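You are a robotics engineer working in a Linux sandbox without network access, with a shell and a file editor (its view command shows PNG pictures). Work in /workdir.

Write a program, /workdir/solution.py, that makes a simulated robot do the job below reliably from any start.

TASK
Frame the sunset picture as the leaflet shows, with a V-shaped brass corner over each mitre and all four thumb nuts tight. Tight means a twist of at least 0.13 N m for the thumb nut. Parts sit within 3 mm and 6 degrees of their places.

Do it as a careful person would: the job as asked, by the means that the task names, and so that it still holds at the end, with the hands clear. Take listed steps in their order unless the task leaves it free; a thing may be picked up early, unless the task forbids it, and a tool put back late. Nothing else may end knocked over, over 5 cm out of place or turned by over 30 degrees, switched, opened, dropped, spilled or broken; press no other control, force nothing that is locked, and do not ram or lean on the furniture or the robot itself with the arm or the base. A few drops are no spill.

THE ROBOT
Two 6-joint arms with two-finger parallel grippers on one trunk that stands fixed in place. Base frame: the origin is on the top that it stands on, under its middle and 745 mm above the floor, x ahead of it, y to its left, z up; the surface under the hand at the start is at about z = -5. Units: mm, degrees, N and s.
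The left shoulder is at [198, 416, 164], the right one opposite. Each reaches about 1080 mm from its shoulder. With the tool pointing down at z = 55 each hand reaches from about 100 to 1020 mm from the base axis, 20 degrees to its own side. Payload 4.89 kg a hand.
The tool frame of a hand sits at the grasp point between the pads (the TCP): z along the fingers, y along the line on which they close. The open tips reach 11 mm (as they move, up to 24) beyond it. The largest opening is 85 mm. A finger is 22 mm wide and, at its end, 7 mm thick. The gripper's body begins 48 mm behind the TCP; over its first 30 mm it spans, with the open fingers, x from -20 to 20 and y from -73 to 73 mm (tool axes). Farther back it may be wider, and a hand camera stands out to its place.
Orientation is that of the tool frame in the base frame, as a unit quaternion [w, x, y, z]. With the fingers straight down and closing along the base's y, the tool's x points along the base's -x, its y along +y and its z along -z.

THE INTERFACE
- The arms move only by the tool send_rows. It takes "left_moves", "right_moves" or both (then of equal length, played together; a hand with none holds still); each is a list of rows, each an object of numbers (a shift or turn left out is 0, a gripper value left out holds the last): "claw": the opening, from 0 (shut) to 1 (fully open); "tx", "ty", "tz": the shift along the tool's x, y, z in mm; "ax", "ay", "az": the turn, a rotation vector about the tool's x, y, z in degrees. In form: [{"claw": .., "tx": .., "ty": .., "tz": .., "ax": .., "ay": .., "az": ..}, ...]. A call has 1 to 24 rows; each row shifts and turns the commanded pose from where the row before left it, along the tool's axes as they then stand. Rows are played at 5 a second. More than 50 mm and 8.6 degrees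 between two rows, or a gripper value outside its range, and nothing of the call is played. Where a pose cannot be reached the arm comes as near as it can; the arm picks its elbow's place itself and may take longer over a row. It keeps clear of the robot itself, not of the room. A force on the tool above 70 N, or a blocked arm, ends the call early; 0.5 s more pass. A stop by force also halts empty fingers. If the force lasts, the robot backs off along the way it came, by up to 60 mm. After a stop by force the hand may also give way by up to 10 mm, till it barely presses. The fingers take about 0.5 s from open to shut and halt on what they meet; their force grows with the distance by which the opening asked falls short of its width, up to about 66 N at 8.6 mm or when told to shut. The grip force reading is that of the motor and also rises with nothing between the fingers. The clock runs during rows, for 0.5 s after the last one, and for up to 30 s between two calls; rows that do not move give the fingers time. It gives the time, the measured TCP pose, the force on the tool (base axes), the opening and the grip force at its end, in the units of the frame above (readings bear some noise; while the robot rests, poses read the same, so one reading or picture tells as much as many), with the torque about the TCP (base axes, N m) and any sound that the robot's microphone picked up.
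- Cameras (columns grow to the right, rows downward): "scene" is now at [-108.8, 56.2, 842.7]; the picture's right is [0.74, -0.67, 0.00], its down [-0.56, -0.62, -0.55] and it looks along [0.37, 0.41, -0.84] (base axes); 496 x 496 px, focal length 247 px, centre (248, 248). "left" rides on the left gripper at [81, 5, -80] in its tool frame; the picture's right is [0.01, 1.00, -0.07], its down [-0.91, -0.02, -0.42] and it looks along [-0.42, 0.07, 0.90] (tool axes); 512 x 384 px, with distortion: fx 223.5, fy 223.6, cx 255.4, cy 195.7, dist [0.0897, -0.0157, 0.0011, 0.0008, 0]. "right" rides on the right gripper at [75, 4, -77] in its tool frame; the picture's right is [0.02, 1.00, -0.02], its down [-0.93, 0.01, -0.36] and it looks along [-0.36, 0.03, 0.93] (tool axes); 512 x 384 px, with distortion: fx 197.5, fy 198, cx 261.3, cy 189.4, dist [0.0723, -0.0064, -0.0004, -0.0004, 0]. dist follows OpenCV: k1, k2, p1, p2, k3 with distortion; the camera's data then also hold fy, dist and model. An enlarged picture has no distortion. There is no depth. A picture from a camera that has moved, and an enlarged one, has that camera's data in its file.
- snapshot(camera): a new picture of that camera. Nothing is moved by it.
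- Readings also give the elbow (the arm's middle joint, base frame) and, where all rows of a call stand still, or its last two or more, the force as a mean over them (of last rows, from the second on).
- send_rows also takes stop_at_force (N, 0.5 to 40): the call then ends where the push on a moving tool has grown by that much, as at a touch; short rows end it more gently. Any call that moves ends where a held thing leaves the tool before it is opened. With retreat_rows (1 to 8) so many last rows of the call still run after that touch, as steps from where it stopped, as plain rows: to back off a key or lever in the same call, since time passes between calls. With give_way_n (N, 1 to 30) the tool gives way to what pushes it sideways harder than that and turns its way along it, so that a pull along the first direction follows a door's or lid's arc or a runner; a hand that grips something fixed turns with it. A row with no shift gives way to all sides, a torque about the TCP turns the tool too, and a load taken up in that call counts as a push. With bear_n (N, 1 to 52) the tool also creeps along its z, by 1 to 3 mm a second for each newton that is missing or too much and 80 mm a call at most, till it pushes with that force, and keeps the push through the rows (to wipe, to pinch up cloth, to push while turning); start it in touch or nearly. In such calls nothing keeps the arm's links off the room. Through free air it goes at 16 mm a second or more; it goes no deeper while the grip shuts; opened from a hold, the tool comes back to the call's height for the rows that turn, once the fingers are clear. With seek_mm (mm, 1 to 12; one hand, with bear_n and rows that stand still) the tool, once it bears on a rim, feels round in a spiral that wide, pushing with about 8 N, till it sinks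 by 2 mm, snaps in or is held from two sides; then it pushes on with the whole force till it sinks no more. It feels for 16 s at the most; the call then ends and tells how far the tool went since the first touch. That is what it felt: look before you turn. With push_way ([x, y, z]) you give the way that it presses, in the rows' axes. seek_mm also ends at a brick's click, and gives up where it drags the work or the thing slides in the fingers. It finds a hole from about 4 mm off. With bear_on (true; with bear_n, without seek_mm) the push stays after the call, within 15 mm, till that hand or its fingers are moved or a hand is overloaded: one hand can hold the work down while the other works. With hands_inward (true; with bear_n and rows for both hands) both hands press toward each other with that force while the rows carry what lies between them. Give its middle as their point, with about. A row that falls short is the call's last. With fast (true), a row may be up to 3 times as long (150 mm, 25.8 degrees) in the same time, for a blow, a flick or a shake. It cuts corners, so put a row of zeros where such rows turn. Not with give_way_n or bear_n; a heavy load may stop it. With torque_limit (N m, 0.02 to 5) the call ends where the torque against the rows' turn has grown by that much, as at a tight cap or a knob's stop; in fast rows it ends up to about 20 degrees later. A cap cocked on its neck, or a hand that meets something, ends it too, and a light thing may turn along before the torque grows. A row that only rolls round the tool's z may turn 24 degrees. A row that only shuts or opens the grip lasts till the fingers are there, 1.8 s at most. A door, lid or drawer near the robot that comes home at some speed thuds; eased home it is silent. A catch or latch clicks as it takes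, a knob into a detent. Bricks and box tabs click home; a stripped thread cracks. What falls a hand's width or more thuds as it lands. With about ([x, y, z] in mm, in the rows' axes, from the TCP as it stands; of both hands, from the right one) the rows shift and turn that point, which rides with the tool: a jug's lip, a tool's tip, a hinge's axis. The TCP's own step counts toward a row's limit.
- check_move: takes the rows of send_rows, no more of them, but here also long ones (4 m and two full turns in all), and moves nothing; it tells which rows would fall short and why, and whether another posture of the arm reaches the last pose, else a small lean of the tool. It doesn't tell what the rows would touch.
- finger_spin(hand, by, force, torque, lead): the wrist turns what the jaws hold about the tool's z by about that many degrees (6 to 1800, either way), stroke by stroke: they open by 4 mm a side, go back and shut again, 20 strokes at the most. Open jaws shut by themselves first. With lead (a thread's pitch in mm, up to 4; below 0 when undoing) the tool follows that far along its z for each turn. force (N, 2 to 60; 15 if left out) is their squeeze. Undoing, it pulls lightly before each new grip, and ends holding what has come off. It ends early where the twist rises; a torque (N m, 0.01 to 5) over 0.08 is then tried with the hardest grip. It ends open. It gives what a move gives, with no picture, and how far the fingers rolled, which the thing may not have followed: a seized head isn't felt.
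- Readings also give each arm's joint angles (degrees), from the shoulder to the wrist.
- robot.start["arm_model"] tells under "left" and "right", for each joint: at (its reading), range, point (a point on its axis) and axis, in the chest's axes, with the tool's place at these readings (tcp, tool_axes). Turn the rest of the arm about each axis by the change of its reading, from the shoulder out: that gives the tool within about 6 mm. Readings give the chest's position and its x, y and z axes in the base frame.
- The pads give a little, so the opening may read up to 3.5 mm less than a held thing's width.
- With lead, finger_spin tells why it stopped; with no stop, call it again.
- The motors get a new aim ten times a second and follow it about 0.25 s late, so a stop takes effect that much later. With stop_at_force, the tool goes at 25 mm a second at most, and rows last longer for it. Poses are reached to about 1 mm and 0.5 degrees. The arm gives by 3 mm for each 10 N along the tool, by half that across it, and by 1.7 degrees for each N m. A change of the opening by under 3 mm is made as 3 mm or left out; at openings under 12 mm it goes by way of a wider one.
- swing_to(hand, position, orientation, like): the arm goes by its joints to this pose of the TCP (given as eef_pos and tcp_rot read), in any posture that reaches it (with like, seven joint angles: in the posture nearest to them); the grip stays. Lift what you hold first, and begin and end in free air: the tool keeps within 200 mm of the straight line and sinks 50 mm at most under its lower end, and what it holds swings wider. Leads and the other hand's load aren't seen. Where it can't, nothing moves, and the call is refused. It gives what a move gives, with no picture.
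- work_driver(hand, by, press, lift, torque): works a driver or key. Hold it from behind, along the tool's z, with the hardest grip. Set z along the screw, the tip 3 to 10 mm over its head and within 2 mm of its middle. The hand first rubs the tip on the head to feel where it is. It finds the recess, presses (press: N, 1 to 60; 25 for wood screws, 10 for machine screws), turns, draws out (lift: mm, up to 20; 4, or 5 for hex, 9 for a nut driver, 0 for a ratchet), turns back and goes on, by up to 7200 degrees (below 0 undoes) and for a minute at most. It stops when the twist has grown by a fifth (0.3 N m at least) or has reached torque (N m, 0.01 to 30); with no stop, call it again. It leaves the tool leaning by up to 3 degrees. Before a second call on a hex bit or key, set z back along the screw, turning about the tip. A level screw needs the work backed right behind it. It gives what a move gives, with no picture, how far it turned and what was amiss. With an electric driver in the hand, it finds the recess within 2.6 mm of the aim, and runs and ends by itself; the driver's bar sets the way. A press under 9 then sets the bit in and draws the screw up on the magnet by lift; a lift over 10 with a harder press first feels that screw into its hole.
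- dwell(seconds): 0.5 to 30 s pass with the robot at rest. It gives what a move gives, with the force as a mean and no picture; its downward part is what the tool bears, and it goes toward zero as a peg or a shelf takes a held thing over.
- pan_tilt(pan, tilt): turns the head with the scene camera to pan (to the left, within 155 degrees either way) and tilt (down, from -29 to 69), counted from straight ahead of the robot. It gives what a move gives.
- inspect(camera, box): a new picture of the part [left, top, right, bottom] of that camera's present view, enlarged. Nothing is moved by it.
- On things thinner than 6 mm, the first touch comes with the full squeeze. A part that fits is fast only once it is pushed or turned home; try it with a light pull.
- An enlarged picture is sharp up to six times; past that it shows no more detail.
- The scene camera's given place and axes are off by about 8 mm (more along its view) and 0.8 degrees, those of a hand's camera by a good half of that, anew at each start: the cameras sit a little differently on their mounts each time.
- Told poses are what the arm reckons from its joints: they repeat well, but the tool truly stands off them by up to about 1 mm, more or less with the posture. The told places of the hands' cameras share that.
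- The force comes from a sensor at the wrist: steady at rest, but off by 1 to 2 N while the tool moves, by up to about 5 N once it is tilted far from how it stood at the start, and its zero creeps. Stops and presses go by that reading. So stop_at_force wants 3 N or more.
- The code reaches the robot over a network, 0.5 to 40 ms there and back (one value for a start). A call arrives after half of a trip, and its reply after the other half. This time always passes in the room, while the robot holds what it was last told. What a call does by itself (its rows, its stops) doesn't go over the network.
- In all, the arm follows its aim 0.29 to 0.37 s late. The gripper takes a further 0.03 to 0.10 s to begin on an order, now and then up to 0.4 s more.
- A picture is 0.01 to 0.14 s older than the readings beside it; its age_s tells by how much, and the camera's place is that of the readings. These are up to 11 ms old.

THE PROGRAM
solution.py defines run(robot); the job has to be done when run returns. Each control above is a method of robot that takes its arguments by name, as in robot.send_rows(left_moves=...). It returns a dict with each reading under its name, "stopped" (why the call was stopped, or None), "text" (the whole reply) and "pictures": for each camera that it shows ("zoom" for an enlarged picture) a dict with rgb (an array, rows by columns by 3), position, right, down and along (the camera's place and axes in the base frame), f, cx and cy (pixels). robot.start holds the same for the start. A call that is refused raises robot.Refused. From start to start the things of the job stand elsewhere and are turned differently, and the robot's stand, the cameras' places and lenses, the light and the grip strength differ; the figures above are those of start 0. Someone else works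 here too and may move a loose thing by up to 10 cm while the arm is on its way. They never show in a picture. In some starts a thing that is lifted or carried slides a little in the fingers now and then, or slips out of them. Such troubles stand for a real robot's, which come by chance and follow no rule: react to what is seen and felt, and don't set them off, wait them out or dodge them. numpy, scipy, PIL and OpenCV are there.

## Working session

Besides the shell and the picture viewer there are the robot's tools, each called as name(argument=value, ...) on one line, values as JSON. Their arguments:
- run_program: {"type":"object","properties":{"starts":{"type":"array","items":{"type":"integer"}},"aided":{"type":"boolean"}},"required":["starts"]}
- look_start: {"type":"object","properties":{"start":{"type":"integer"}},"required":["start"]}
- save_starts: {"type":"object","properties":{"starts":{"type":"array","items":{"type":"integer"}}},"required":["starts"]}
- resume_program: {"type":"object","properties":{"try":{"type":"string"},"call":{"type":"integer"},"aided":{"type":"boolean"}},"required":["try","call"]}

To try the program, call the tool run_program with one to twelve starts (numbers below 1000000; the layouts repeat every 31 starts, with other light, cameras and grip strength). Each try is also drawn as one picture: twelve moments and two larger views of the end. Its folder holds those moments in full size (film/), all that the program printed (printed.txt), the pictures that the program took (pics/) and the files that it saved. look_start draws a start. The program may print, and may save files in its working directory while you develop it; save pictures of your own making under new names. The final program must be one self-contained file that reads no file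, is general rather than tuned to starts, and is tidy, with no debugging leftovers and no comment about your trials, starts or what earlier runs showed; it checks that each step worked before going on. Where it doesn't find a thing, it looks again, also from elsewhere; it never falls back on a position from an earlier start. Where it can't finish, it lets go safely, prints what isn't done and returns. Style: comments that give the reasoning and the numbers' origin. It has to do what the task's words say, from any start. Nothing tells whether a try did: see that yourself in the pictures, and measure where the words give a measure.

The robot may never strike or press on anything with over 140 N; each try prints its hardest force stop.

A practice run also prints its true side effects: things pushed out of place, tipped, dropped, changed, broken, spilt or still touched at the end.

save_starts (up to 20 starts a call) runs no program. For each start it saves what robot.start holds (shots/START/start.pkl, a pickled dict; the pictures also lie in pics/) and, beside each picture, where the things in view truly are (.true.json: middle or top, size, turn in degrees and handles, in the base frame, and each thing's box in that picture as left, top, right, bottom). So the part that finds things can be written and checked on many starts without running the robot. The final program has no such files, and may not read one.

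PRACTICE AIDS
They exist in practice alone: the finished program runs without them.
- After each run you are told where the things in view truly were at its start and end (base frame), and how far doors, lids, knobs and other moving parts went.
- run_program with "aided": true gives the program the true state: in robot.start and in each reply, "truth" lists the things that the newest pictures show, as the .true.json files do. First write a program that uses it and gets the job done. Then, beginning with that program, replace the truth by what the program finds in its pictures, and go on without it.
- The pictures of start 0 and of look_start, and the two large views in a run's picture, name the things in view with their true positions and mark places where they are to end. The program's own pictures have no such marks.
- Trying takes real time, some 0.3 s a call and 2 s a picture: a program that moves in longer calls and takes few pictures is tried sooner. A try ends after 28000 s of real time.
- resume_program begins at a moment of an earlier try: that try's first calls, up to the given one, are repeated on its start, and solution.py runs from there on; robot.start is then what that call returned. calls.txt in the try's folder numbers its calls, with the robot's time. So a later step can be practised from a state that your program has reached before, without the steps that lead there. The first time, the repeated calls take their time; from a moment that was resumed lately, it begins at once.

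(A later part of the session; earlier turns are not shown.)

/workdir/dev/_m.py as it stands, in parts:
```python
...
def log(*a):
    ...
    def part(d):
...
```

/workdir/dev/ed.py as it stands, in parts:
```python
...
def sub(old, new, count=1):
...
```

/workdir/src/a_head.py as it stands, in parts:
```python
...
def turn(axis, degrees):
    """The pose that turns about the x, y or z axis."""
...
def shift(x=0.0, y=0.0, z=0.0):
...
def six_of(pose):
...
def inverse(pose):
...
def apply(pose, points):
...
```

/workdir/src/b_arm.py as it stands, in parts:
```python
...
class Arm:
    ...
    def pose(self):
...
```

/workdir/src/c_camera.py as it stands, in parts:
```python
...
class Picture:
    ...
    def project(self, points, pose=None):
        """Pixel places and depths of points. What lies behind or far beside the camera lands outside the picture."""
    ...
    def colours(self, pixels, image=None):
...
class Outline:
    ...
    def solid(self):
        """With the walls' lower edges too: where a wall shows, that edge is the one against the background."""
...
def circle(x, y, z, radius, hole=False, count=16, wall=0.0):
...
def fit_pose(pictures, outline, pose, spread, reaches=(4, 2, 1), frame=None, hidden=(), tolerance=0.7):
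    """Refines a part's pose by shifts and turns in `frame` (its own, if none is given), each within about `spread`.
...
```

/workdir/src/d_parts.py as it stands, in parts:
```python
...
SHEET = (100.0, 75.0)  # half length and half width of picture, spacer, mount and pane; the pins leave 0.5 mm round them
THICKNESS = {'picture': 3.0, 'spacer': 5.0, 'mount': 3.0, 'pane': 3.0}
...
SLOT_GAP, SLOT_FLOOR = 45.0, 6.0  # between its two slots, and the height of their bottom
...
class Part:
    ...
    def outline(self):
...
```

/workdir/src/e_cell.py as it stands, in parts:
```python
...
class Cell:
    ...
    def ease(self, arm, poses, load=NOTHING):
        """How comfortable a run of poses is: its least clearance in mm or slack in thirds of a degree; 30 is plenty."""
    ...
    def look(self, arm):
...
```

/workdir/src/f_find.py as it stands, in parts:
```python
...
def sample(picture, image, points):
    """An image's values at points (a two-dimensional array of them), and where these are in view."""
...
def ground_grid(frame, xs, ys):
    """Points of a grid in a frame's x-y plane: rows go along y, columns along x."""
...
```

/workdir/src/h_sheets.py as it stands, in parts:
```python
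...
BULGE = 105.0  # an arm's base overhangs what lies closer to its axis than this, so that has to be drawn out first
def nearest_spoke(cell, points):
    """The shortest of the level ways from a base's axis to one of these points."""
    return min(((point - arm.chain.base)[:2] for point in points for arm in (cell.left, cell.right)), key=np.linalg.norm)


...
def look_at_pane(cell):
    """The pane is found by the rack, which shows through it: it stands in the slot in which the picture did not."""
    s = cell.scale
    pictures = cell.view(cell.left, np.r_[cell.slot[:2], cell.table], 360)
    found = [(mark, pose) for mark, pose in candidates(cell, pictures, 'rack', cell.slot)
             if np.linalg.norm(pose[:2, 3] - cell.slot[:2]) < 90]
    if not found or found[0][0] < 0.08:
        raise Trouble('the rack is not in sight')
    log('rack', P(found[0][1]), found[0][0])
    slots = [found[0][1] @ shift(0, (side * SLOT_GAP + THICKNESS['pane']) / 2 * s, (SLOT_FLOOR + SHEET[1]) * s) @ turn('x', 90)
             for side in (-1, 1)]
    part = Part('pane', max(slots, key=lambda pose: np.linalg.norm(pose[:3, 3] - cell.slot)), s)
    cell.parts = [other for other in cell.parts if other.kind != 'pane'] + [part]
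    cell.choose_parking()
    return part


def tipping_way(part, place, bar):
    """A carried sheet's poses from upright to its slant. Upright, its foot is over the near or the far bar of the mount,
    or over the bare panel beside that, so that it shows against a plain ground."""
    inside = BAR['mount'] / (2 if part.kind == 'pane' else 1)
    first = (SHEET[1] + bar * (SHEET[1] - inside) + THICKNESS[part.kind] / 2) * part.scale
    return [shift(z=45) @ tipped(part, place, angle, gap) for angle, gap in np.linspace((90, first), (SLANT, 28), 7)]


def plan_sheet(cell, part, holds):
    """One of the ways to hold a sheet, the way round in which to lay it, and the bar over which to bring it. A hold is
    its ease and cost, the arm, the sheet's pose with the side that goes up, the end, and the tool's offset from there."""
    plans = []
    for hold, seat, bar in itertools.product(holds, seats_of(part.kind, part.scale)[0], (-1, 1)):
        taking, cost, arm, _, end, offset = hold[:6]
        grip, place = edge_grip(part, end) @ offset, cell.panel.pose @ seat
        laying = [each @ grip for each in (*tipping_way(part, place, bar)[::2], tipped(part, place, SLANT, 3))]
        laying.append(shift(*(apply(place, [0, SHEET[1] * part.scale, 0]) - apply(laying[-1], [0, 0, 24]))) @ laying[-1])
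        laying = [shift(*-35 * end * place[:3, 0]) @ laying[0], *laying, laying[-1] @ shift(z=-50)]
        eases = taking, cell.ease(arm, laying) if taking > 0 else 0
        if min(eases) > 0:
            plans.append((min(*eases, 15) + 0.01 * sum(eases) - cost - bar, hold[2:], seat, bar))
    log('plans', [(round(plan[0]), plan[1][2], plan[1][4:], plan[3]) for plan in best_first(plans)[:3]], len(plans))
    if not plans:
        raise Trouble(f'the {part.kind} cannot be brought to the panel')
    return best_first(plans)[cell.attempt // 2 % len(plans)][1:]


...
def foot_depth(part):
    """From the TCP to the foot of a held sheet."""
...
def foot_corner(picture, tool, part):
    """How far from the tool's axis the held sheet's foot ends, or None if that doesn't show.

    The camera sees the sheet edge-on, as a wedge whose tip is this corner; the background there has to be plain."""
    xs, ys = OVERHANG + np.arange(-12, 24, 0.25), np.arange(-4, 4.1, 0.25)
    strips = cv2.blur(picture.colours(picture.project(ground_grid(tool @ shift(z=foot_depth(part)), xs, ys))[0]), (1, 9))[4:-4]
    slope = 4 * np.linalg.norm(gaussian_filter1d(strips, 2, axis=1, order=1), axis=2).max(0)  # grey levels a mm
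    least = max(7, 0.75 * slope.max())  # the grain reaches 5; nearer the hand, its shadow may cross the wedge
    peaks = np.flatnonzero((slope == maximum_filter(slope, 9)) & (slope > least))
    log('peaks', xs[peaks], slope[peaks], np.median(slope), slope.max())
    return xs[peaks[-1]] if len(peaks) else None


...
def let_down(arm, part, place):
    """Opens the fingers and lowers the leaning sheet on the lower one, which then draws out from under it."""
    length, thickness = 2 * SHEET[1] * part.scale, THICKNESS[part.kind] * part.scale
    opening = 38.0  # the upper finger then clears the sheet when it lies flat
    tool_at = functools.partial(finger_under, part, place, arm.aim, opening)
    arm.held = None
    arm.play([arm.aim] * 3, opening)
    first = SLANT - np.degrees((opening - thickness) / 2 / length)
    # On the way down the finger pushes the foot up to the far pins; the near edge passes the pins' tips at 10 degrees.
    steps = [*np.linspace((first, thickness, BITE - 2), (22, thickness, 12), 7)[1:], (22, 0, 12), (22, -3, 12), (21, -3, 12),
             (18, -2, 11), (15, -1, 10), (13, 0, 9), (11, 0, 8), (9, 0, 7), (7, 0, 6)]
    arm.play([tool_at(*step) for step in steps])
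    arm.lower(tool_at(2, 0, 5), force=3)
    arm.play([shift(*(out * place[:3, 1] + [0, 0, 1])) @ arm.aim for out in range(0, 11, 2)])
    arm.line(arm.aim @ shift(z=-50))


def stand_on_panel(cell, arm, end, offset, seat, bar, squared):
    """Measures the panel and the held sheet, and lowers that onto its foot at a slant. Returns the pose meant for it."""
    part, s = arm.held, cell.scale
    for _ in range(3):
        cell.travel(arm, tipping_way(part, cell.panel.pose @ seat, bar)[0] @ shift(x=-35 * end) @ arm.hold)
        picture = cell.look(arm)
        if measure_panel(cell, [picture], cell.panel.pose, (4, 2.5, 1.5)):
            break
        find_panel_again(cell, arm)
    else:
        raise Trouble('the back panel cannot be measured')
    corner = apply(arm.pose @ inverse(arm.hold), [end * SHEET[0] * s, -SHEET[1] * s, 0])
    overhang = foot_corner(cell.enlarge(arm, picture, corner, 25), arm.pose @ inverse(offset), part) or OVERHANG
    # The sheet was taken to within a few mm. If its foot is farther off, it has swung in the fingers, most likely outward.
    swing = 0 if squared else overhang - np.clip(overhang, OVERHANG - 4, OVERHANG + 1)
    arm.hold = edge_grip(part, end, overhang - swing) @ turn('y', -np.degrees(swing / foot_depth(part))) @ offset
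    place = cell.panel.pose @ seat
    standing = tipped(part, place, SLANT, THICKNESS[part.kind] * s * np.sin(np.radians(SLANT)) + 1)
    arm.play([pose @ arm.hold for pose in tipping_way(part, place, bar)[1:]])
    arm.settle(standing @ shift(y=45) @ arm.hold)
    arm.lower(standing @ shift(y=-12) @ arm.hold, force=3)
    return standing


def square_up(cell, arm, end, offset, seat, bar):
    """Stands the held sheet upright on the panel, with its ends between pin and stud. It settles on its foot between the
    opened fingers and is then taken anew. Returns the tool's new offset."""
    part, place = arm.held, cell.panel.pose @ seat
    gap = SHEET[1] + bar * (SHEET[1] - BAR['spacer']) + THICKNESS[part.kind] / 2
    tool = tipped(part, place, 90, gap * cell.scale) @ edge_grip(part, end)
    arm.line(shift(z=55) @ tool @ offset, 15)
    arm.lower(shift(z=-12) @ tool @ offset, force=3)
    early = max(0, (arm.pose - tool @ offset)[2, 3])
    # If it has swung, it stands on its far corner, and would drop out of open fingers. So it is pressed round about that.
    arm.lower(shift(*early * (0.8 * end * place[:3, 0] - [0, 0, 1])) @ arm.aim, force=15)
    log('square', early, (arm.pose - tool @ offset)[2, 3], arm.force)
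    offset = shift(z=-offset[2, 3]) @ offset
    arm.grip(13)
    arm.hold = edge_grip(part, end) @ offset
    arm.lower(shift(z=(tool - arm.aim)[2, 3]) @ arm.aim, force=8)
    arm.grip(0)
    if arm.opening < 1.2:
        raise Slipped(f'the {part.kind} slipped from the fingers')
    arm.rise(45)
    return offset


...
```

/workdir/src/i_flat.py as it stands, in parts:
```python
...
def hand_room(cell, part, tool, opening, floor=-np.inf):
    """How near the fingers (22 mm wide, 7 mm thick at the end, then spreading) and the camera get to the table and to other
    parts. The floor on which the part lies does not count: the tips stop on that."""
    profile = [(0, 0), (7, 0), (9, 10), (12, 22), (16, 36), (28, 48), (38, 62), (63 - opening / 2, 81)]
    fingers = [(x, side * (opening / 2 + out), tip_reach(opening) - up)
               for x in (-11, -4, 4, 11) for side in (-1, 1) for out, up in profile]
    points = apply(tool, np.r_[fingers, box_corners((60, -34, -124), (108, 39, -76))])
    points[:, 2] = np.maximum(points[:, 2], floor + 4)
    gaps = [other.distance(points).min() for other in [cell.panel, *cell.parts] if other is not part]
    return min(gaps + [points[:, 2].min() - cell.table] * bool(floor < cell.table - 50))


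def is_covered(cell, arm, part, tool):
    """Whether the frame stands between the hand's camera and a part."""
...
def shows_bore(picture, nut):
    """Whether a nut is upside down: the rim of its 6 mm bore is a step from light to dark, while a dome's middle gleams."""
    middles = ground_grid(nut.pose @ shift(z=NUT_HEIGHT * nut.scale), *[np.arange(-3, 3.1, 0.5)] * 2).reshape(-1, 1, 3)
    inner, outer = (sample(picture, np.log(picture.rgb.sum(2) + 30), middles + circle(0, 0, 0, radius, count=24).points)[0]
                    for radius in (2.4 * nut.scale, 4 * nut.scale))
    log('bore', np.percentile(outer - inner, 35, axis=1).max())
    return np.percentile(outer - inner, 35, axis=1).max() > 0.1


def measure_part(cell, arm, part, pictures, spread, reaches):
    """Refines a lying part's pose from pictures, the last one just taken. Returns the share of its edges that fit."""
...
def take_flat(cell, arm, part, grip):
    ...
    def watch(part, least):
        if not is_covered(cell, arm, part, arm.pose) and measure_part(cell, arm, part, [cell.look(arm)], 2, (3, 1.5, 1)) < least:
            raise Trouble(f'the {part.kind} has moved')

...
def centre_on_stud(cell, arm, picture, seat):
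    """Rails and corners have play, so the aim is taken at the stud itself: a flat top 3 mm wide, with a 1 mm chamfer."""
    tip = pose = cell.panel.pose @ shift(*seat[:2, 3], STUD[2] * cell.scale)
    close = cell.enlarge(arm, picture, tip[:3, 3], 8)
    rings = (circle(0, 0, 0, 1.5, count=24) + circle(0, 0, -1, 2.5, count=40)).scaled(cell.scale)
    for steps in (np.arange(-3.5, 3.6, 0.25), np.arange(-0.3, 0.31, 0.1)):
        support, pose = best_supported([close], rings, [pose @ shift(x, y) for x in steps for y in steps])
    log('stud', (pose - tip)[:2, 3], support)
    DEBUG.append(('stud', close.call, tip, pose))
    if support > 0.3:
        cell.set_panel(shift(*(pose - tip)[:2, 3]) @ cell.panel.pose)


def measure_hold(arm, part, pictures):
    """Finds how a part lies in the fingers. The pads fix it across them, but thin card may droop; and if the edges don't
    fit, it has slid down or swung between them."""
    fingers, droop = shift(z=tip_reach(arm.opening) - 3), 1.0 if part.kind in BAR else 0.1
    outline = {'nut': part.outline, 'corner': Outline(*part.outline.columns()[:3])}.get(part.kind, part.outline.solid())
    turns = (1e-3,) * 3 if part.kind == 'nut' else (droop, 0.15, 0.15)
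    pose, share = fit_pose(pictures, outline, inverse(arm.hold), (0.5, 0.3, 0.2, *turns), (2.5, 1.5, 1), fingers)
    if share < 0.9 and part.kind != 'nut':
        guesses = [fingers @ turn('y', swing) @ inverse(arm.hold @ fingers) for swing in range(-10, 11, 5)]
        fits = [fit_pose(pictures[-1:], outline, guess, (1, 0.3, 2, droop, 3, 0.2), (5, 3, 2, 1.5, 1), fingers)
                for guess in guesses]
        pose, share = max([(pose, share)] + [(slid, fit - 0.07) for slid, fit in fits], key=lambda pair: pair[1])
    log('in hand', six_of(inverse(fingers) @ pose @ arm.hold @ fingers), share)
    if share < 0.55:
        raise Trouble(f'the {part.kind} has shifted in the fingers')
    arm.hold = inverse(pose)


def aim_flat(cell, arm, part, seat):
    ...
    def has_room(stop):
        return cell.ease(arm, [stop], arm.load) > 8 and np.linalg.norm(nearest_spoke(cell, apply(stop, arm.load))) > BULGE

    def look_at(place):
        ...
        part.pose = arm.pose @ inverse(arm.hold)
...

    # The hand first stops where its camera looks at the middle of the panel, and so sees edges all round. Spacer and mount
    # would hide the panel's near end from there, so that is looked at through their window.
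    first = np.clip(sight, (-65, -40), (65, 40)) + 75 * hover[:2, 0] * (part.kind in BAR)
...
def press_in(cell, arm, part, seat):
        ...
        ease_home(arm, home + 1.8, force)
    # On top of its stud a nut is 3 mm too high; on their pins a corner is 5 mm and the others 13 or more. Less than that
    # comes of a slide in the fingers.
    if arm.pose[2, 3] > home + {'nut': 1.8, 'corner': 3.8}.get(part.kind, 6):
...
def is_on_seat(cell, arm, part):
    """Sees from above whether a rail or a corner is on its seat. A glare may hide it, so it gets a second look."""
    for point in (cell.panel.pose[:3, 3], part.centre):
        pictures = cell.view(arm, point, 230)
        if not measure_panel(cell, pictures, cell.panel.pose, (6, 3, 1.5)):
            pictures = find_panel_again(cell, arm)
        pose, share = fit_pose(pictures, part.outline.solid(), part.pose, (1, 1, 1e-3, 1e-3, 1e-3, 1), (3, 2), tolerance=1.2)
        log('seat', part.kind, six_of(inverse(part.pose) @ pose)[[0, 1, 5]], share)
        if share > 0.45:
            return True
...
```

```bash
cd /workdir && cat > /tmp/e3.py <<'EOF'
exec(open('/workdir/dev/ed.py').read())
sub("""    return min(((point - arm.chain.base)[:2] for point in points for arm in (cell.left, cell.right)), key=np.linalg.norm)
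""", """    spokes = [(point - arm.chain.base)[:2] for point in points for arm in (cell.left, cell.right)]
    return min(spokes, key=np.linalg.norm)
""")
sub("""    slots = [found[0][1] @ shift(0, (side * SLOT_GAP + THICKNESS['pane']) / 2 * s, (SLOT_FLOOR + SHEET[1]) * s) @ turn('x', 90)
             for side in (-1, 1)]
""", """    middle = found[0][1] @ shift(0, THICKNESS['pane'] / 2 * s, (SLOT_FLOOR + SHEET[1]) * s)
    slots = [middle @ shift(y=side * SLOT_GAP / 2 * s) @ turn('x', 90) for side in (-1, 1)]
""")
sub("""A carried sheet's poses from upright to its slant. Upright, its foot is over the near or the far bar of the mount,
    or over the bare""", """A carried sheet's poses from upright to its slant. Upright, its foot is over the near or the far bar of the
    mount, or over the bare""")
sub("""    its ease and cost, the arm, the sheet's pose with the side that goes up, the end, and the tool's offset from there.""",
    """    its ease and cost, the arm, the sheet's pose with the side that goes up, the end, and the tool's offset there.""")
sub("""        laying.append(shift(*(apply(place, [0, SHEET[1] * part.scale, 0]) - apply(laying[-1], [0, 0, 24]))) @ laying[-1])
""", """        near_edge = apply(place, [0, SHEET[1] * part.scale, 0])
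        laying.append(shift(*near_edge - apply(laying[-1], [0, 0, 24])) @ laying[-1])
""")
sub("""    strips = cv2.blur(picture.colours(picture.project(ground_grid(tool @ shift(z=foot_depth(part)), xs, ys))[0]), (1, 9))[4:-4]
""", """    pixels = picture.project(ground_grid(tool @ shift(z=foot_depth(part)), xs, ys))[0]
    strips = cv2.blur(picture.colours(pixels), (1, 9))[4:-4]
""")
sub("""(22, thickness, 12), 7)[1:], (22, 0, 12), (22, -3, 12), (21, -3, 12),
             (18, -2, 11),""", """(22, thickness, 12), 7)[1:], (22, 0, 12), (22, -3, 12),
             (21, -3, 12), (18, -2, 11),""")
sub("""Measures the panel and the held sheet, and lowers that onto its foot at a slant. Returns the pose meant for it.""",
    """Measures the panel and the held sheet, and lowers that onto its foot at a slant. Returns its intended pose.""")
sub("""    # The sheet was taken to within a few mm. If its foot is farther off, it has swung in the fingers, most likely outward.""",
    """    # The sheet was taken to within a few mm. If its foot is farther off, it has swung in the fingers, mostly outward.""")
sub("""with its ends between pin and stud. It settles on its foot between the
    opened fingers""", """with its ends between pin and stud. It settles on its foot between
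    the opened fingers""")
sub("""    # If it has swung, it stands on its far corner, and would drop out of open fingers. So it is pressed round about that.""",
    """    # If it has swung, it stands on its far corner and would drop out of open fingers, so it is pressed down about that.""")
sub("""How near the fingers (22 mm wide, 7 mm thick at the end, then spreading) and the camera get to the table and to other
    parts. The floor""", """How near the fingers (22 mm wide, 7 mm thick at the end, then spreading) and the camera get to the table and to
    other parts. The floor""")
sub('''    """Whether a nut is upside down: the rim of its 6 mm bore is a step from light to dark, while a dome's middle gleams."""
''', '''    """Whether a nut is upside down: the rim of its 6 mm bore is a step from light to dark; a dome's middle gleams."""
    light = np.log(picture.rgb.sum(2) + 30)
''')
sub("""    inner, outer = (sample(picture, np.log(picture.rgb.sum(2) + 30), middles + circle(0, 0, 0, radius, count=24).points)[0]""",
    """    inner, outer = (sample(picture, light, middles + circle(0, 0, 0, radius, count=24).points)[0]""")
sub("""        if not is_covered(cell, arm, part, arm.pose) and measure_part(cell, arm, part, [cell.look(arm)], 2, (3, 1.5, 1)) < least:
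""", """        in_sight = not is_covered(cell, arm, part, arm.pose)
        if in_sight and measure_part(cell, arm, part, [cell.look(arm)], 2, (3, 1.5, 1)) < least:
""")
sub("""Rails and corners have play, so the aim is taken at the stud itself: a flat top 3 mm wide, with a 1 mm chamfer.""",
    """Rails and corners have play, so the aim is taken at the stud itself: a flat top 3 mm wide, a 1 mm chamfer.""")
sub("""The pads fix it across them, but thin card may droop; and if the edges don't
    fit, it has""", """The pads fix it across them, but thin card may droop; and if the edges
    don't fit, it has""")
sub("""        return cell.ease(arm, [stop], arm.load) > 8 and np.linalg.norm(nearest_spoke(cell, apply(stop, arm.load))) > BULGE
""", """        spoke = nearest_spoke(cell, apply(stop, arm.load))
        return np.linalg.norm(spoke) > BULGE and cell.ease(arm, [stop], arm.load) > 8
""")
sub("""and so sees edges all round. Spacer and mount
    # would hide""", """and so sees edges all round. Spacer and
    # mount would hide""")
sub("""on their pins a corner is 5 mm and the others 13 or more. Less than that
    # comes of""", """on their pins a corner is 5 mm and the others 13 or more. Less than
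    # that comes of""")
sub("""        pose, share = fit_pose(pictures, part.outline.solid(), part.pose, (1, 1, 1e-3, 1e-3, 1e-3, 1), (3, 2), tolerance=1.2)
        log('seat', part.kind, six_of(inverse(part.pose) @ pose)[[0, 1, 5]], share)
""", """        _, share = fit_pose(pictures, part.outline.solid(), part.pose, play, (3, 2), tolerance=1.2)
        log('seat', part.kind, six_of(inverse(part.pose) @ _)[[0, 1, 5]], share)
""")
sub('''so it gets a second look."""
''', '''so it gets a second look."""
    play = 1, 1, 1e-3, 1e-3, 1e-3, 1
''')
EOF
python3 /tmp/e3.py && cat src/j_nuts.py src/k_fallen.py
```

```text
# ---------------------------------------------------------------------------------------------------------------------
# Tightening the nuts

# Single readings of the twist scatter by 0.03 N m, so means count: the more readings, the nearer their mean may be to the
# 0.13 asked. From about 0.2 on, weak fingers slip or the whole frame turns.
TIGHT = ((2, 0.32), (4, 0.24), (8, 0.19), (12, 0.17))


def over_stud(cell, place):
    """The tool on a stud's axis. With the tips 3.5 mm over the brass, the pads cover the nut on its whole way down."""
    return shift(*place[:3, 3]) @ shift(z=3.5 + tip_reach(2 * NUT_RADIUS * cell.scale)) @ DOWN


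def stroke_range(cell, arm, tool, room=3):
    """The widest range of the last joint in which the hand can turn about the tool's axis, or None if that is small."""
    joints = arm.chain.solve(lying(*tool[:3, 3], cell.heading(arm, tool[:3, 3])) @ DOWN)
    if joints is None or 3 * arm.chain.slack(joints) < room:
        return None
    runs = [[]]
    for angle in range(-165, 166, 15):
        joints[5] = arm.chain.roll_sign * angle
        if cell.clearance(arm, joints, parked=True) > room + 5:
            runs[-1].append(angle)
        else:
            runs.append([])
    run = max(runs, key=len)
    return (run[0], run[-1]) if len(run) > 7 else None


def twist(arm, width, room, force):
    """Turns on with about this grip force, 2 degrees at a time. True once the nut is tight, False if it runs freely."""
    zeros, twists = [], []
    for _ in range(4):
        arm.play([arm.aim])
        zeros.append(arm.torque[2])
    for squeeze in (2.5, 5.5, 9):  # no harder than need be: hard pads chatter on the knurl, which shakes the frame along
        arm.grip(width - squeeze)
        if arm.reading('grip_force') > force:
            break
    for _ in range(int(room / 2)):
        arm.play([arm.aim @ turn('z', 2)] * 2)
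        twists.append(arm.torque[2] - np.mean(zeros))
        if any(len(twists) >= count and np.mean(twists[-count:]) > enough for count, enough in TIGHT):
            log('twists', squeeze, arm.reading('grip_force'), np.array(twists))
            return True
        if len(twists) >= 16 and np.mean(twists[-8:]) < 0.04:
            break
    log('twists', squeeze, arm.reading('grip_force'), np.array(twists))
    return False


def tighten(cell, nut):
    """Runs a nut down in strokes with a light grip, and then tightens it. It has about 8 turns to go."""
    width, tool = grip_width(nut), over_stud(cell, nut.pose)
    ranges = [(arm, stroke_range(cell, arm, tool)) for arm in cell.arms]
    arm, span = next((pair for pair in ranges if pair[1]), (None, None))
    if arm is None:
        raise Trouble('neither hand can turn this nut')
    cell.change_to(arm)
    joints = arm.chain.solve(lying(*tool[:3, 3], cell.heading(arm, tool[:3, 3])) @ DOWN)
    joints[5] = arm.chain.roll_sign * np.clip(arm.chain.roll_sign * arm.joints[5], *span)
    tool = arm.chain.forward(joints)
    cell.travel(arm, shift(z=30) @ tool, opening=width + 10)
    if arm.lower(tool, step=4) and arm.pose[2, 3] > tool[2, 3] + 2:
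        raise Trouble('the fingers met something beside the nut')
    turned, force = 0, 33
    while turned < 12 * 360 and not nut.done:
        arm.roll(span[0], advance=round(arm.aim[2, 3] - tool[2, 3], 1))
        arm.grip(width - 2.5)
        if abs(arm.opening - width) > 1.7:
            raise cell.unseat(nut, 'is not on its stud')
        stiff = arm.roll(span[1], advance=1.2, torque_limit=0.08)  # the advance presses the nut into its thread
        turned += arm.chain.roll_sign * arm.joints[5] - span[0]
        log('stroke', round(turned), stiff, arm.opening, arm.force, arm.torque[2])
        arm.grip(width + 8)
        if stiff:
            arm.roll(span[0], advance=round(arm.aim[2, 3] - tool[2, 3], 1))
            nut.done, force = twist(arm, width, min(span[1] - span[0], 80), force), force + 8
            turned += arm.chain.roll_sign * arm.joints[5] - span[0]
            arm.grip(width + 8)
    arm.rise(45)
    if not nut.done:
        raise Trouble('the nut does not get tight')


def slide_frame(cell):
    """Slides the frame by one of its rails, if a stud stands so close to a base that no hand can turn a nut on it."""
    studs = [turns[0] for turns in cell.free_seats('nut')] + [nut.seat for nut in cell.seated('nut') if not nut.done]

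    @functools.lru_cache(maxsize=None)
    def workable(x, y, z, room):
        return any(stroke_range(cell, arm, over_stud(cell, shift(x, y, z)), room) for arm in cell.arms)

    def all_workable(pose, room, grid):
        return all(workable(*np.round((pose @ stud)[:2, 3] / grid) * grid, round((pose @ stud)[2, 3]), room) for stud in studs)

    pictures = find_panel_again(cell, cell.working)  # it may have turned along with the last nut
    if all_workable(cell.panel.pose, 6, 1):
        return
    start = cell.panel.pose
    mat = Map(pictures, [likeness(tones_of(cell, picture), MAT) for picture in pictures], *search_area(cell, 0, start[:3, 3]), 4)
    things = mat.points[(mat.values < 0.5) & (cell.panel.distance(mat.points, axes=2) > 15)]
    moves = []
    for x, y, yaw in itertools.product(range(-140, 141, 10), range(-140, 141, 10), range(-24, 25, 8)):
        moves.append((np.hypot(x, y) + abs(yaw), start @ lying(x, y, 0, yaw)))
    plans = []
    for cost, goal in sorted(moves, key=lambda move: move[0]):
        if plans and cost > -best_first(plans)[0][0]:
            break
        if all_workable(goal, 14, 5):
            swept = np.min([Part('panel', between(start, goal, share), cell.scale).distance(things, axes=2)
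                            for share in (0.25, 0.5, 0.75, 1)], axis=0)
            for arm, rail in itertools.product(cell.arms, cell.seated(*RAIL_HALF)):
                for grip, extra in grips_of(rail, 0)[:2]:
                    if cell.ease(arm, [pose @ rail.seat @ grip for pose in (shift(z=40) @ start, start, goal)]) > 8:
                        extra += 20 * (arm is not cell.working) + 2 * (rail.kind == 'short rail')
                        plans.append((-cost - extra - 4 * np.sum(swept < 10), arm, rail, grip, goal))
    if not plans:
        raise Trouble('there is no place for the frame at which all its nuts can be turned')
    _, arm, rail, grip, goal = best_first(plans)[0]
    log('slide', best_first(plans)[0][0], arm.name, rail.kind, six_of(inverse(start) @ goal))
    cell.change_to(arm)
    hold, width = rail.seat @ grip, grip_width(rail)
    cell.travel(arm, shift(z=25) @ start @ hold, opening=width + 10)
    if arm.lower(start @ hold) and arm.pose[2, 3] > (start @ hold)[2, 3] + 2.5:
        raise Trouble('the fingers met something beside the rail')
    arm.grip(0)
    hold, count = inverse(start) @ arm.aim, int(max(apart(start, goal)[0] / 4, apart(start, goal)[1] / 2)) + 1
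    arm.play([between(start, goal, (i + 1) / count) @ hold for i in range(count)], stop_at_force=25)
    log('slid', arm.force, arm.torque)
    cell.set_panel(lying(*(arm.pose @ inverse(hold))[:2, 3], start[2, 3], yaw_of(arm.pose @ inverse(hold))))
    arm.grip(width + 8)
    arm.rise(40)
    find_panel_again(cell, arm)
    if not all_workable(cell.panel.pose, 6, 1):
        raise Trouble('the frame did not slide far enough')


def screw_on(cell):
    slide_frame(cell)
    if all(nut.done for nut in cell.seated('nut')):
        put_flat(cell, 'nut')
    tighten(cell, cell.seated('nut')[-1])


# ---------------------------------------------------------------------------------------------------------------------
# Parts that have fallen, or lie where they cannot be taken, are brought to a clear place and turned right side up.

LEANING, ON_SIDE, OVERTURNED, ON_BACK = 49, 90, 180, 270  # rolls about x; a rail leans on its lip or lies on its back
LEANING_WIDTH = 33.7  # of the rail's 26 x 22 mm section at that roll
NUT_LEANS = (50, -30)  # of the tool, before and after it turns a nut; any farther, the camera would touch the mat


def upright_tool(frame, height, opening):
    """The tool pointing down a frame's z axis, with its tips at this height."""
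    return frame @ shift(z=height + tip_reach(opening)) @ DOWN


def nut_tool(height, lean):
    """The tool's pose for turning a nut of this height. The pads take it with their lower corner, to clear the mat."""
    return upright_tool(lying(0, 0, height / 2, -90) @ turn('y', lean) @ shift(x=-4), -3, 2 * NUT_RADIUS)


def clear_spot(cell, arm, part, grip):
    """A bare place on the mat for a part, with room for the leaning hand that may have to turn it over there."""
    half = part.boxes[..., :2].max((0, 1)) - part.boxes[..., :2].mean((0, 1)) + (20, 35)
    needed, tools = ground_grid(np.eye(4), *(np.arange(-h, h, 5) for h in half)).reshape(-1, 3), [grip]
    if part.kind in RAIL_HALF:
        needed = np.r_[needed, ground_grid(np.eye(4), np.arange(-30, 31, 5), np.arange(-160, -40, 5)).reshape(-1, 3)]
        tools += [upright_tool(shift(z=20) @ turn('x', 60), 0, 0)]
    elif part.kind == 'nut':
        tools += [nut_tool(NUT_HEIGHT, lean) for lean in NUT_LEANS]
    pictures = cell.view(arm, part.centre, 420) + cell.view(arm, apply(cell.leaflet, [*KIT[:2], 0]), 420)
    mat = Map(pictures, [likeness(tones_of(cell, picture), MAT) for picture in pictures], *search_area(cell, 0, None), 5)
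    mat.values[part.distance(mat.points, axes=2) < 8] = 0.8
    for other in {cell.panel, *cell.parts} - {part}:
        mat.values[other.distance(mat.points, axes=2) < 8] = -3
    mat.values -= np.float32(np.linalg.norm(mat.points - cell.panel.centre, axis=2) / 2e4)  # best near the frame
    spots = [spot for yaw in range(0, 360, 15) for spot in mat.slide(needed, NOTHING, [yaw], 0.7)[:12]]
    for mark, spot in best_first(spots):
        if (cell.ease(arm, [spot @ tool for tool in tools]) > 12
                and min(hand_room(cell, part, spot @ tool, 30, cell.table) for tool in tools) > 5):
            log('spot', P(spot), mark)
            return spot
    raise Trouble(f'there is no clear place for the {part.kind}')


def rough_grips(cell, part):
    """(mark, arm, grip, opening) for a part whose pose is only roughly known: wide, and down to what it lies on. A
    leaning rail is 8 mm wider than a standing one, and may be seen 7 mm off."""
    places, spare, grips = [np.eye(4)], (18, 10), []
    if part.kind in RAIL_HALF:
        places, spare = [shift(x * RAIL_HALF[part.kind], 0, -14 * part.scale) for x in (0, -0.4, 0.4)], (28, 16)
    for arm, lean, place in itertools.product(cell.arms, (0, 15, 30), places):
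        for grip, _ in grips_of(part, lean):
            tool = part.pose @ place @ grip
            ease = cell.ease(arm, [tool, shift(z=60) @ tool])
            cost = max(12 - ease, 0) + lean / 3 + abs((place @ grip)[0, 3]) / 10 + 2 * (arm is not cell.working)
            for more in spare if ease > 0 else ():
                room = hand_room(cell, part, tool, grip_width(part) + more, part.pose[2, 3])
                grips.append((min(room, 4) + (more - spare[0] - cost) / 10, arm, place @ grip, grip_width(part) + more))
    return best_first(grips)


def drag(cell, part, way):
    """Draws a part along, pressing on its top: the pads grip better than the mat does. False if it is out of reach."""
    top = apply(part.pose, np.r_[part.boxes[0].mean(0)[:2], part.boxes[0, 1, 2]])
    start = lying(*top + way / 8, np.degrees(np.arctan2(way[1], way[0])))
    arm, tools = fingertips(cell, [start, shift(*way) @ start], (90, 270))
    if tools:
        log('shove', way)
        cell.travel(arm, shift(z=40) @ tools[0], opening=0)
        arm.lower(shift(z=-25) @ tools[0], force=3)
        arm.play([shift(*share * way - [0, 0, 1]) @ arm.aim for share in np.linspace(0, 1, 9)], stop_at_force=20)
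        arm.rise(45)
        part.pose = shift(*way) @ part.pose
    return bool(tools)


def clear_of_base(cell, part):
    """Draws a part away from a base that overhangs its edge, where no hand gets down. True if it did."""
    spoke = nearest_spoke(cell, apply(part.pose, part.outline.points))
    return np.linalg.norm(spoke) < BULGE + 15 and drag(cell, part, np.r_[30 * unit(spoke), 0])


def shove(cell, part):
    """Draws a part away from what keeps the fingers off it."""
    def room(way):
        points = apply(shift(*way) @ part.pose, part.hull()[part.hull()[:, 2] > 0])
        return np.min([other.distance(points) for other in (cell.panel, *cell.parts) if other is not part], 0).clip(None, 25).mean()

    ways = [apply(turn('z', angle + 10 * cell.attempt), [30, 0, 0]) for angle in range(0, 360, 30)]
    if not any(drag(cell, part, way) for way in sorted(ways, key=lambda way: -room(way / 3) - room(way))):
        raise cell.forget(part, 'is out of reach')


def straddle(cell, arm, tool, opening, width, deeper):
    """Lowers the fingers on either side of a part, so much deeper than this pose unless they touch what it lies on. They
    then back off by what they will advance in shutting."""
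    cell.travel(arm, shift(z=50) @ tool, opening)
    if arm.lower(shift(z=-deeper) @ tool, force=3, step=4):
        arm.line(shift(z=0.7 + tip_reach(width) - tip_reach(opening)) @ arm.aim)


def set_down(cell, arm, part, pose):
    """Lowers the held part through this pose till it touches, and draws the opened fingers off it."""
    cell.travel(arm, shift(z=25) @ pose @ arm.hold)
    arm.lower(shift(z=-80) @ arm.aim, force=3)
    arm.held, part.pose = None, lying(*pose[:2, 3], cell.table, yaw_of(pose))
    cell.parts.insert(0, part)
    arm.grip(max(arm.opening + 4, 13))
    arm.grip(arm.opening + 4)
    arm.line(arm.aim @ shift(z=-30), 5)
    arm.rise(40)


def fetch(cell, part):
    """Brings a part to a clear place on the mat, or first draws it clear of what is in the fingers' way."""
    if cell.attempt % 2 == 0 and clear_of_base(cell, part):
        return None
    grips = rough_grips(cell, part)
    log('fetch', part.kind, grips and grips[0][0])
    if not grips or grips[0][0] < (-3, -0.5)[cell.attempt % 2] or part.kind in BAR:  # a tight grip is tried every other time
        return shove(cell, part)
    _, arm, grip, opening = grips[0]
    spot = clear_spot(cell, arm, part, grip)
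    straddle(cell, arm, part.pose @ grip, opening, grip_width(part), 22)  # its height is known to about 17 mm
    arm.grip(0)
    log('straddle', part.kind, arm.opening / part.scale, apply(arm.pose, [0, 0, tip_reach(arm.opening)])[2] - cell.table)
    if not 11.5 * part.scale < arm.opening < 1.4 * grip_width(part):  # a rail's foot will do, but not a bar of a rest
        if apply(arm.pose, [0, 0, tip_reach(arm.opening)])[2] < cell.table + 10:
            raise cell.forget(part, 'was not between the fingers')
        let_go(cell, arm)  # they have landed on something beside it
        return shove(cell, part)
    lowest = lying(*part.pose[:2, 3], cell.table, yaw_of(part.pose))  # it is carried as if it had reached to the table
    take_up(cell, arm, part, arm.opening, lowest)
    cell.spot = spot
    set_down(cell, arm, part, spot)


def solids_of(part):
    """Convex bodies (their corner points) that make up a nut, or a rail's foot and top."""
    if part.kind == 'nut':
        rings = ((0, NUT_RADIUS - 0.4), DOME[::-1], (NUT_HEIGHT - 0.3, 3))
        return [part.scale * np.concatenate([circle(0, 0, z, radius, count=20).points for z, radius in rings])]
    return [part.scale * np.array([(end * (RAIL_HALF[part.kind] - RAIL_OUT + y), y, z)
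                                   for end in (-1, 1) for y in (inner, RAIL_OUT) for z in (low, RAIL_HEIGHT)])
            for inner, low in ((RAIL_OUT - RAIL_FOOT, 0), (-RAIL_IN, RAIL_HEIGHT - RAIL_LIP))]


def resting(part, roll):
    """The pose of a part that is rolled about its x axis, from the point of the table under its middle."""
    _, y, z = apply(turn('x', roll), np.concatenate(solids_of(part))).T
    return shift(0, -(y.min() + y.max()) / 2, -z.min()) @ turn('x', roll)


def how_it_lies(cell, arm, part):
    """(roll, place) at which a part best covers its shape in pictures: from two sides for a rail, from above for a nut.

    The ends of a nut on its side look alike, so it is taken to lie as a turn on the clear place leaves it. If it was
    the other way round, it gets right side up in three turns instead of one."""
    pictures, nut, solids = [], part.kind == 'nut', solids_of(part)
    sides = [[(yaw, 40), (yaw + 180, -10), (yaw, 28), (yaw + 180, 2)] for yaw in yaw_of(part.pose) + np.array([90, -90])]
    for directions in [None] if nut else sides:
        seen = cell.view(arm, part.centre, 220, directions) or cell.view(arm, part.centre, 220)
        pictures += [cell.enlarge(arm, picture, part.bodies(), 20) for picture in seen]
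    tones = [tones_of(cell, picture) for picture in pictures]
    images = [picture.clear * (brassiness(tone) - 0.5 if nut else 0.5 - likeness(tone, MAT))
              for tone, picture in zip(tones, pictures)]

    def cover(pose):
        masks = [np.zeros(image.shape, np.uint8) for image in images]
        for (picture, mask), solid in itertools.product(zip(pictures, masks), solids):
            cv2.fillConvexPoly(mask, cv2.convexHull(np.int32(8 * picture.project(apply(pose, solid))[0])), 1, shift=3)
        return sum(image[mask > 0].sum() for image, mask in zip(images, masks))

    fits = []
    for roll, yaw in ([(0, 0), (OVERTURNED, 0), (ON_SIDE, -45), (ON_SIDE, 45)] if nut
                      else itertools.product((0, LEANING, OVERTURNED, ON_BACK), (0, 180))):
        place, rest = lying(*part.centre[:2], cell.table, yaw_of(cell.spot if nut else part.pose) + yaw), resting(part, roll)
        for step in np.kron([[3], [1], [0.3]], np.diag([1, 1, 0, 0, 0, 4 if nut else 0.5])[[1, 0, 5]]):
            poses = [place @ motion(k * step) for k in range(-3, 4)]
            mark, place = best_first((cover(pose @ rest), pose) for pose in poses)[0]
        fits.append((mark, roll, place))
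    log('lies', [(roll, round(yaw_of(place)), round(float(mark))) for mark, roll, place in best_first(fits)[:3]])
    _, roll, place = best_first(fits)[0]
    if nut and roll != ON_SIDE:
        part.pose = place = lying(*place[:3, 3], yaw_of(cell.spot))
        roll = OVERTURNED * any(shows_bore(picture, part) for picture in pictures)
    return roll, place


def turning_moves(cell, part, roll):
    """The width by which a part at this roll is taken, and the ways (tool from its place, its new pose) to turn it on."""
    s = part.scale
    if part.kind == 'nut':  # nearly a quarter turn; it tips the rest of the way
        tool = nut_tool((2 * NUT_RADIUS if roll == ON_SIDE else NUT_HEIGHT) * s, NUT_LEANS[0])
        return 2 * NUT_RADIUS * s, [(tool, cell.spot @ resting(part, roll + NUT_LEANS[1] - NUT_LEANS[0]))]
    if roll == LEANING:
        # Held by its two outermost edges and turned upright, it has a finger 9 mm under its foot. So it is stood on the
        # pane, its middle 11 mm from a free edge and the finger outside the panel. It stands from -2 to 7 degrees.
        seats = [turns[0] for kind in RAIL_HALF for turns in cell.free_seats(kind)]
        return LEANING_WIDTH * s, [
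            (upright_tool(lying(end * 52 * s, 0, 0, flip), 1, LEANING_WIDTH * s),
             cell.panel.pose @ seat @ lying(0, -14 * s, (RAIL_HEIGHT - RAIL_LIP) * s, 90 * end) @ turn('x', 2))
            for seat in seats for end in (-1, 1) for flip in (0, 180)]
    # Held by the flange that stands up, it is set on its edge, 7 degrees past its balance, and falls on from there.
    aside, width, tipped = (7, RAIL_LIP, 329) if roll == ON_BACK else (-7, RAIL_FOOT, 236)
    return width * s, [(upright_tool(lying(0, aside * s, 0, flip), 16 * s, width), cell.spot @ resting(part, tipped))
                       for flip in (0, 180)]


def set_right(cell, part):
    """True if a part lies right side up on the clear place. If not, it is brought one step nearer to that."""
    if cell.spot is None or np.linalg.norm((part.pose - cell.spot)[:2, 3]) > 50:
        fetch(cell, part)
        return False
    if part.kind == 'corner':  # its two faces are alike
        return True
    roll, place = how_it_lies(cell, cell.working, part)
    part.pose = place @ resting(part, 0)
    if not roll:
        return True
    if roll == LEANING:
        find_panel_again(cell, cell.working)
    (width, moves), options = turning_moves(cell, part, roll), []
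    for arm, (tool, pose) in itertools.product(cell.arms, moves):
        grip = inverse(resting(part, roll)) @ tool
        ease = min(min(cell.ease(arm, [end, shift(z=50) @ end], apply(inverse(grip), part.hull())),
                       4 * hand_room(cell, part, end, width + 8, cell.table)) for end in (place @ tool, pose @ grip))
        options.append((min(ease, 12), arm, tool, grip, pose))
    ease, arm, tool, grip, pose = best_first(options)[0]
    log('turn', roll, arm.name, ease)
    if ease > 0:
        cell.change_to(arm)
        straddle(cell, arm, place @ tool, width + 12, width, 4 * (roll == LEANING))
        take_up(cell, arm, part, width, place @ resting(part, roll))
        set_down(cell, arm, part, pose)
    else:
        fetch(cell, part)
    return False
```

```bash
cd /workdir && cat src/l_sheetfall.py; cat dev/tail.py; wc dev/devlib.py
```

```text
# ---------------------------------------------------------------------------------------------------------------------
# A picture or pane that has fallen, or rides on the pins, mostly has an edge in the air. The lower finger goes under
# that and tips the sheet up till both fingers can shut on it.

def find_fallen_sheet(cell, kind):
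    """The sheet as it lies near where it was lost, which may be on its seat. None if it has to be sought in the rack."""
    for last in cell.loose(kind):
        if not last.stands:
            cell.lost[kind] = last.centre
            cell.parts.remove(last)
    part, pictures = Part(kind, lying(*cell.lost.get(kind, cell.slot)[:2], cell.table, 50 * cell.attempt), cell.scale), []
    window = polygon(rectangle(*np.array(SHEET) - BAR['mount'])[::-1], THICKNESS['mount']).scaled(cell.scale)
    cell.astray.add(kind)
    for height, aside in ((400, (90, 0, 0)), (260, (0, 60, 0))):
        for side in (-1, 1):
            for picture in cell.view(cell.left, apply(part.pose, side * np.array(aside)), height):
                pictures.append(show_tint(cell, picture) if kind == 'pane' else picture)
        marks = [(0.45, part.pose)]
        for _, pose in candidates(cell, pictures, kind, part.centre)[:20]:
            pose, share = fit_pose(pictures, part.outline, pose, [5] * 6, (8, 5, 3, 2), tolerance=1.2)
            outer, inner = (best_supported(pictures, outline, [pose])[0] for outline in (part.outline, window))
            if apply(pose, part.outline.points)[:, 2].min() > cell.table - height / 20:
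                marks.append(((share + outer) / 2 - 0.7 * inner, pose))  # the mount is of the same size, but has a window
        mark, part.pose = best_first(marks)[0]
        log('fallen', kind, P(part.pose), mark)
    if mark < 0.58:  # sheets reach 0.65 or more, look-alikes about 0.5
        return None
    if kind == 'picture' and sum(shows_print(cell, picture, part) for picture in pictures) < 0:
        part.pose = turned_over(part)
    cell.parts = [other for other in cell.parts if other.kind != kind] + [part]
    for seat in seats_of(kind, cell.scale)[0]:
        if np.all(np.less(apart(cell.panel.pose @ seat, part.pose), (4, 2))):
            part.seat, part.pose = seat, cell.panel.pose @ seat
    return part


def scoop_up(cell, part):
    """Takes a lying sheet by a long edge. Returns the end, the tool's offset, the seat and the bar for laying it."""
    opening, holds = 50.0, []

    def tools_for(pose, end, offset, slant):
        upper = pose if pose[2, 2] > 0 else turned_over(Part(part.kind, pose, part.scale))
        tool = tipped(part, upper, slant, 0) @ inverse(upper) @ pose @ edge_grip(part, end) @ offset
        return functools.partial(finger_under, part, upper, tool, opening)

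    faces = [part.pose] + [turned_over(part)] * (part.kind == 'pane')
    for face, yaw, end, slant in itertools.product(faces, (0, 180), (1, -1), (20, 28, 38, 50)):
        pose = face @ turn('z', yaw)
        for bite, aside in itertools.product(np.arange(BITE, 5, -2), (0, 10, -10)):  # 5 mm would not hold the pane
            tool_at = tools_for(pose, end, shift(x=aside), slant)
            if min(hand_room(cell, part, tool_at(0, gap, bite), opening) for gap in (0, 12, 24)) > 0.5:
                tools = [tool_at(0, 0, bite), tool_at(0, 24, bite), shift(z=40) @ tool_at(slant - 8, 0, bite)]
                cost = (BITE - bite) / 2 + (90 - tilt_of(tools[0])) / 3  # the edge may slide off a steep pad
                holds += [(cell.ease(arm, tools), cost, arm, pose, end, shift(x=aside), slant, bite) for arm in cell.arms]
                break
    try:
        (arm, part.pose, end, offset, slant, bite), seat, bar = plan_sheet(cell, part, holds)
    except Trouble:
        shove(cell, part)
        raise
    tool_at = tools_for(part.pose, end, offset, slant)
    outside = tool_at(0, bite + 6, bite)
    cell.change_to(arm)
    cell.travel(arm, shift(z=40) @ outside, opening)
    if arm.lower(outside, force=3):
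        bite -= (arm.pose[2, 3] + 0.5 - outside[2, 3]) / np.sin(np.radians(slant))
    log('scoop', arm.name, end, slant, tilt_of(arm.pose), bite)
    if bite < 4:
        raise Trouble(f'there is no room for a finger under the {part.kind}')
    # Shutting, the lower finger tips it by the last 9 degrees.
    arm.play([tool_at(0, gap, bite) for gap in np.linspace(bite + 6, -3, 9)]
             + [tool_at(angle, -3, bite) for angle in range(slant - 8)], stop_at_force=15)
    offset = offset @ shift(z=bite - BITE)
    width = THICKNESS[part.kind] * part.scale + 2  # the pins may hold it askew in the fingers
    take_up(cell, arm, part, width, arm.aim @ inverse(edge_grip(part, end) @ offset))
    return end, offset, seat, bar

def print(text):
    log(text)
    if not text.startswith('Done'): builtins.print(f'[{CALLS[0]}]', text[:150], flush=True)
def run(robot):
    global LOGFILE
    LOGFILE = True; index = -1
    try:
        if RESUME: cell = load(robot, f'/workdir/runs/{RESUME[0]}/state_{RESUME[1]}.pkl')
        else: cell = Cell(robot); START[0] = dict(robot.start, pictures={k: dict(v, rgb=None) for k, v in robot.start['pictures'].items()})
        if RESUME and len(RESUME) > 2:
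            kind, x, y, CALLS[0] = RESUME[2:]; cell.astray.add(kind); part = cell.loose(kind)[0]; part.pose = lying(x, y, cell.table, yaw_of(part.pose))
            for a in cell.left, cell.right: a.reset_aim()
            cell.working = max((cell.left, cell.right), key=lambda a: np.abs(a.joints - a.parking).max())
        for index, step in list(enumerate(STEPS))[RESUME[1] if RESUME else 0:LAST]:
            save(cell, index); log('STEP', index, step[0])
            if not carry_out(cell, *step): print(f'NOT DONE from step {index}'); break
        else: save(cell, index + 1); log('STEP', index + 1)
        if cell.panel: cell.attempt = 0; cell.view(cell.working, cell.panel.pose[:3, 3], 230); log('final panel', P(cell.panel.pose), cell.scale)
        carry_out(cell, 'taking the hands clear', lambda cell: cell.park(cell.working))
    except Exception: builtins.print(traceback.format_exc()[-700:])
    builtins.print(f'end step {index} sim {NOW[0]:.0f} real {time.time() - T0:.0f} cpu {time.process_time():.0f}')
    dump()
  74  607 4970 dev/devlib.py
```

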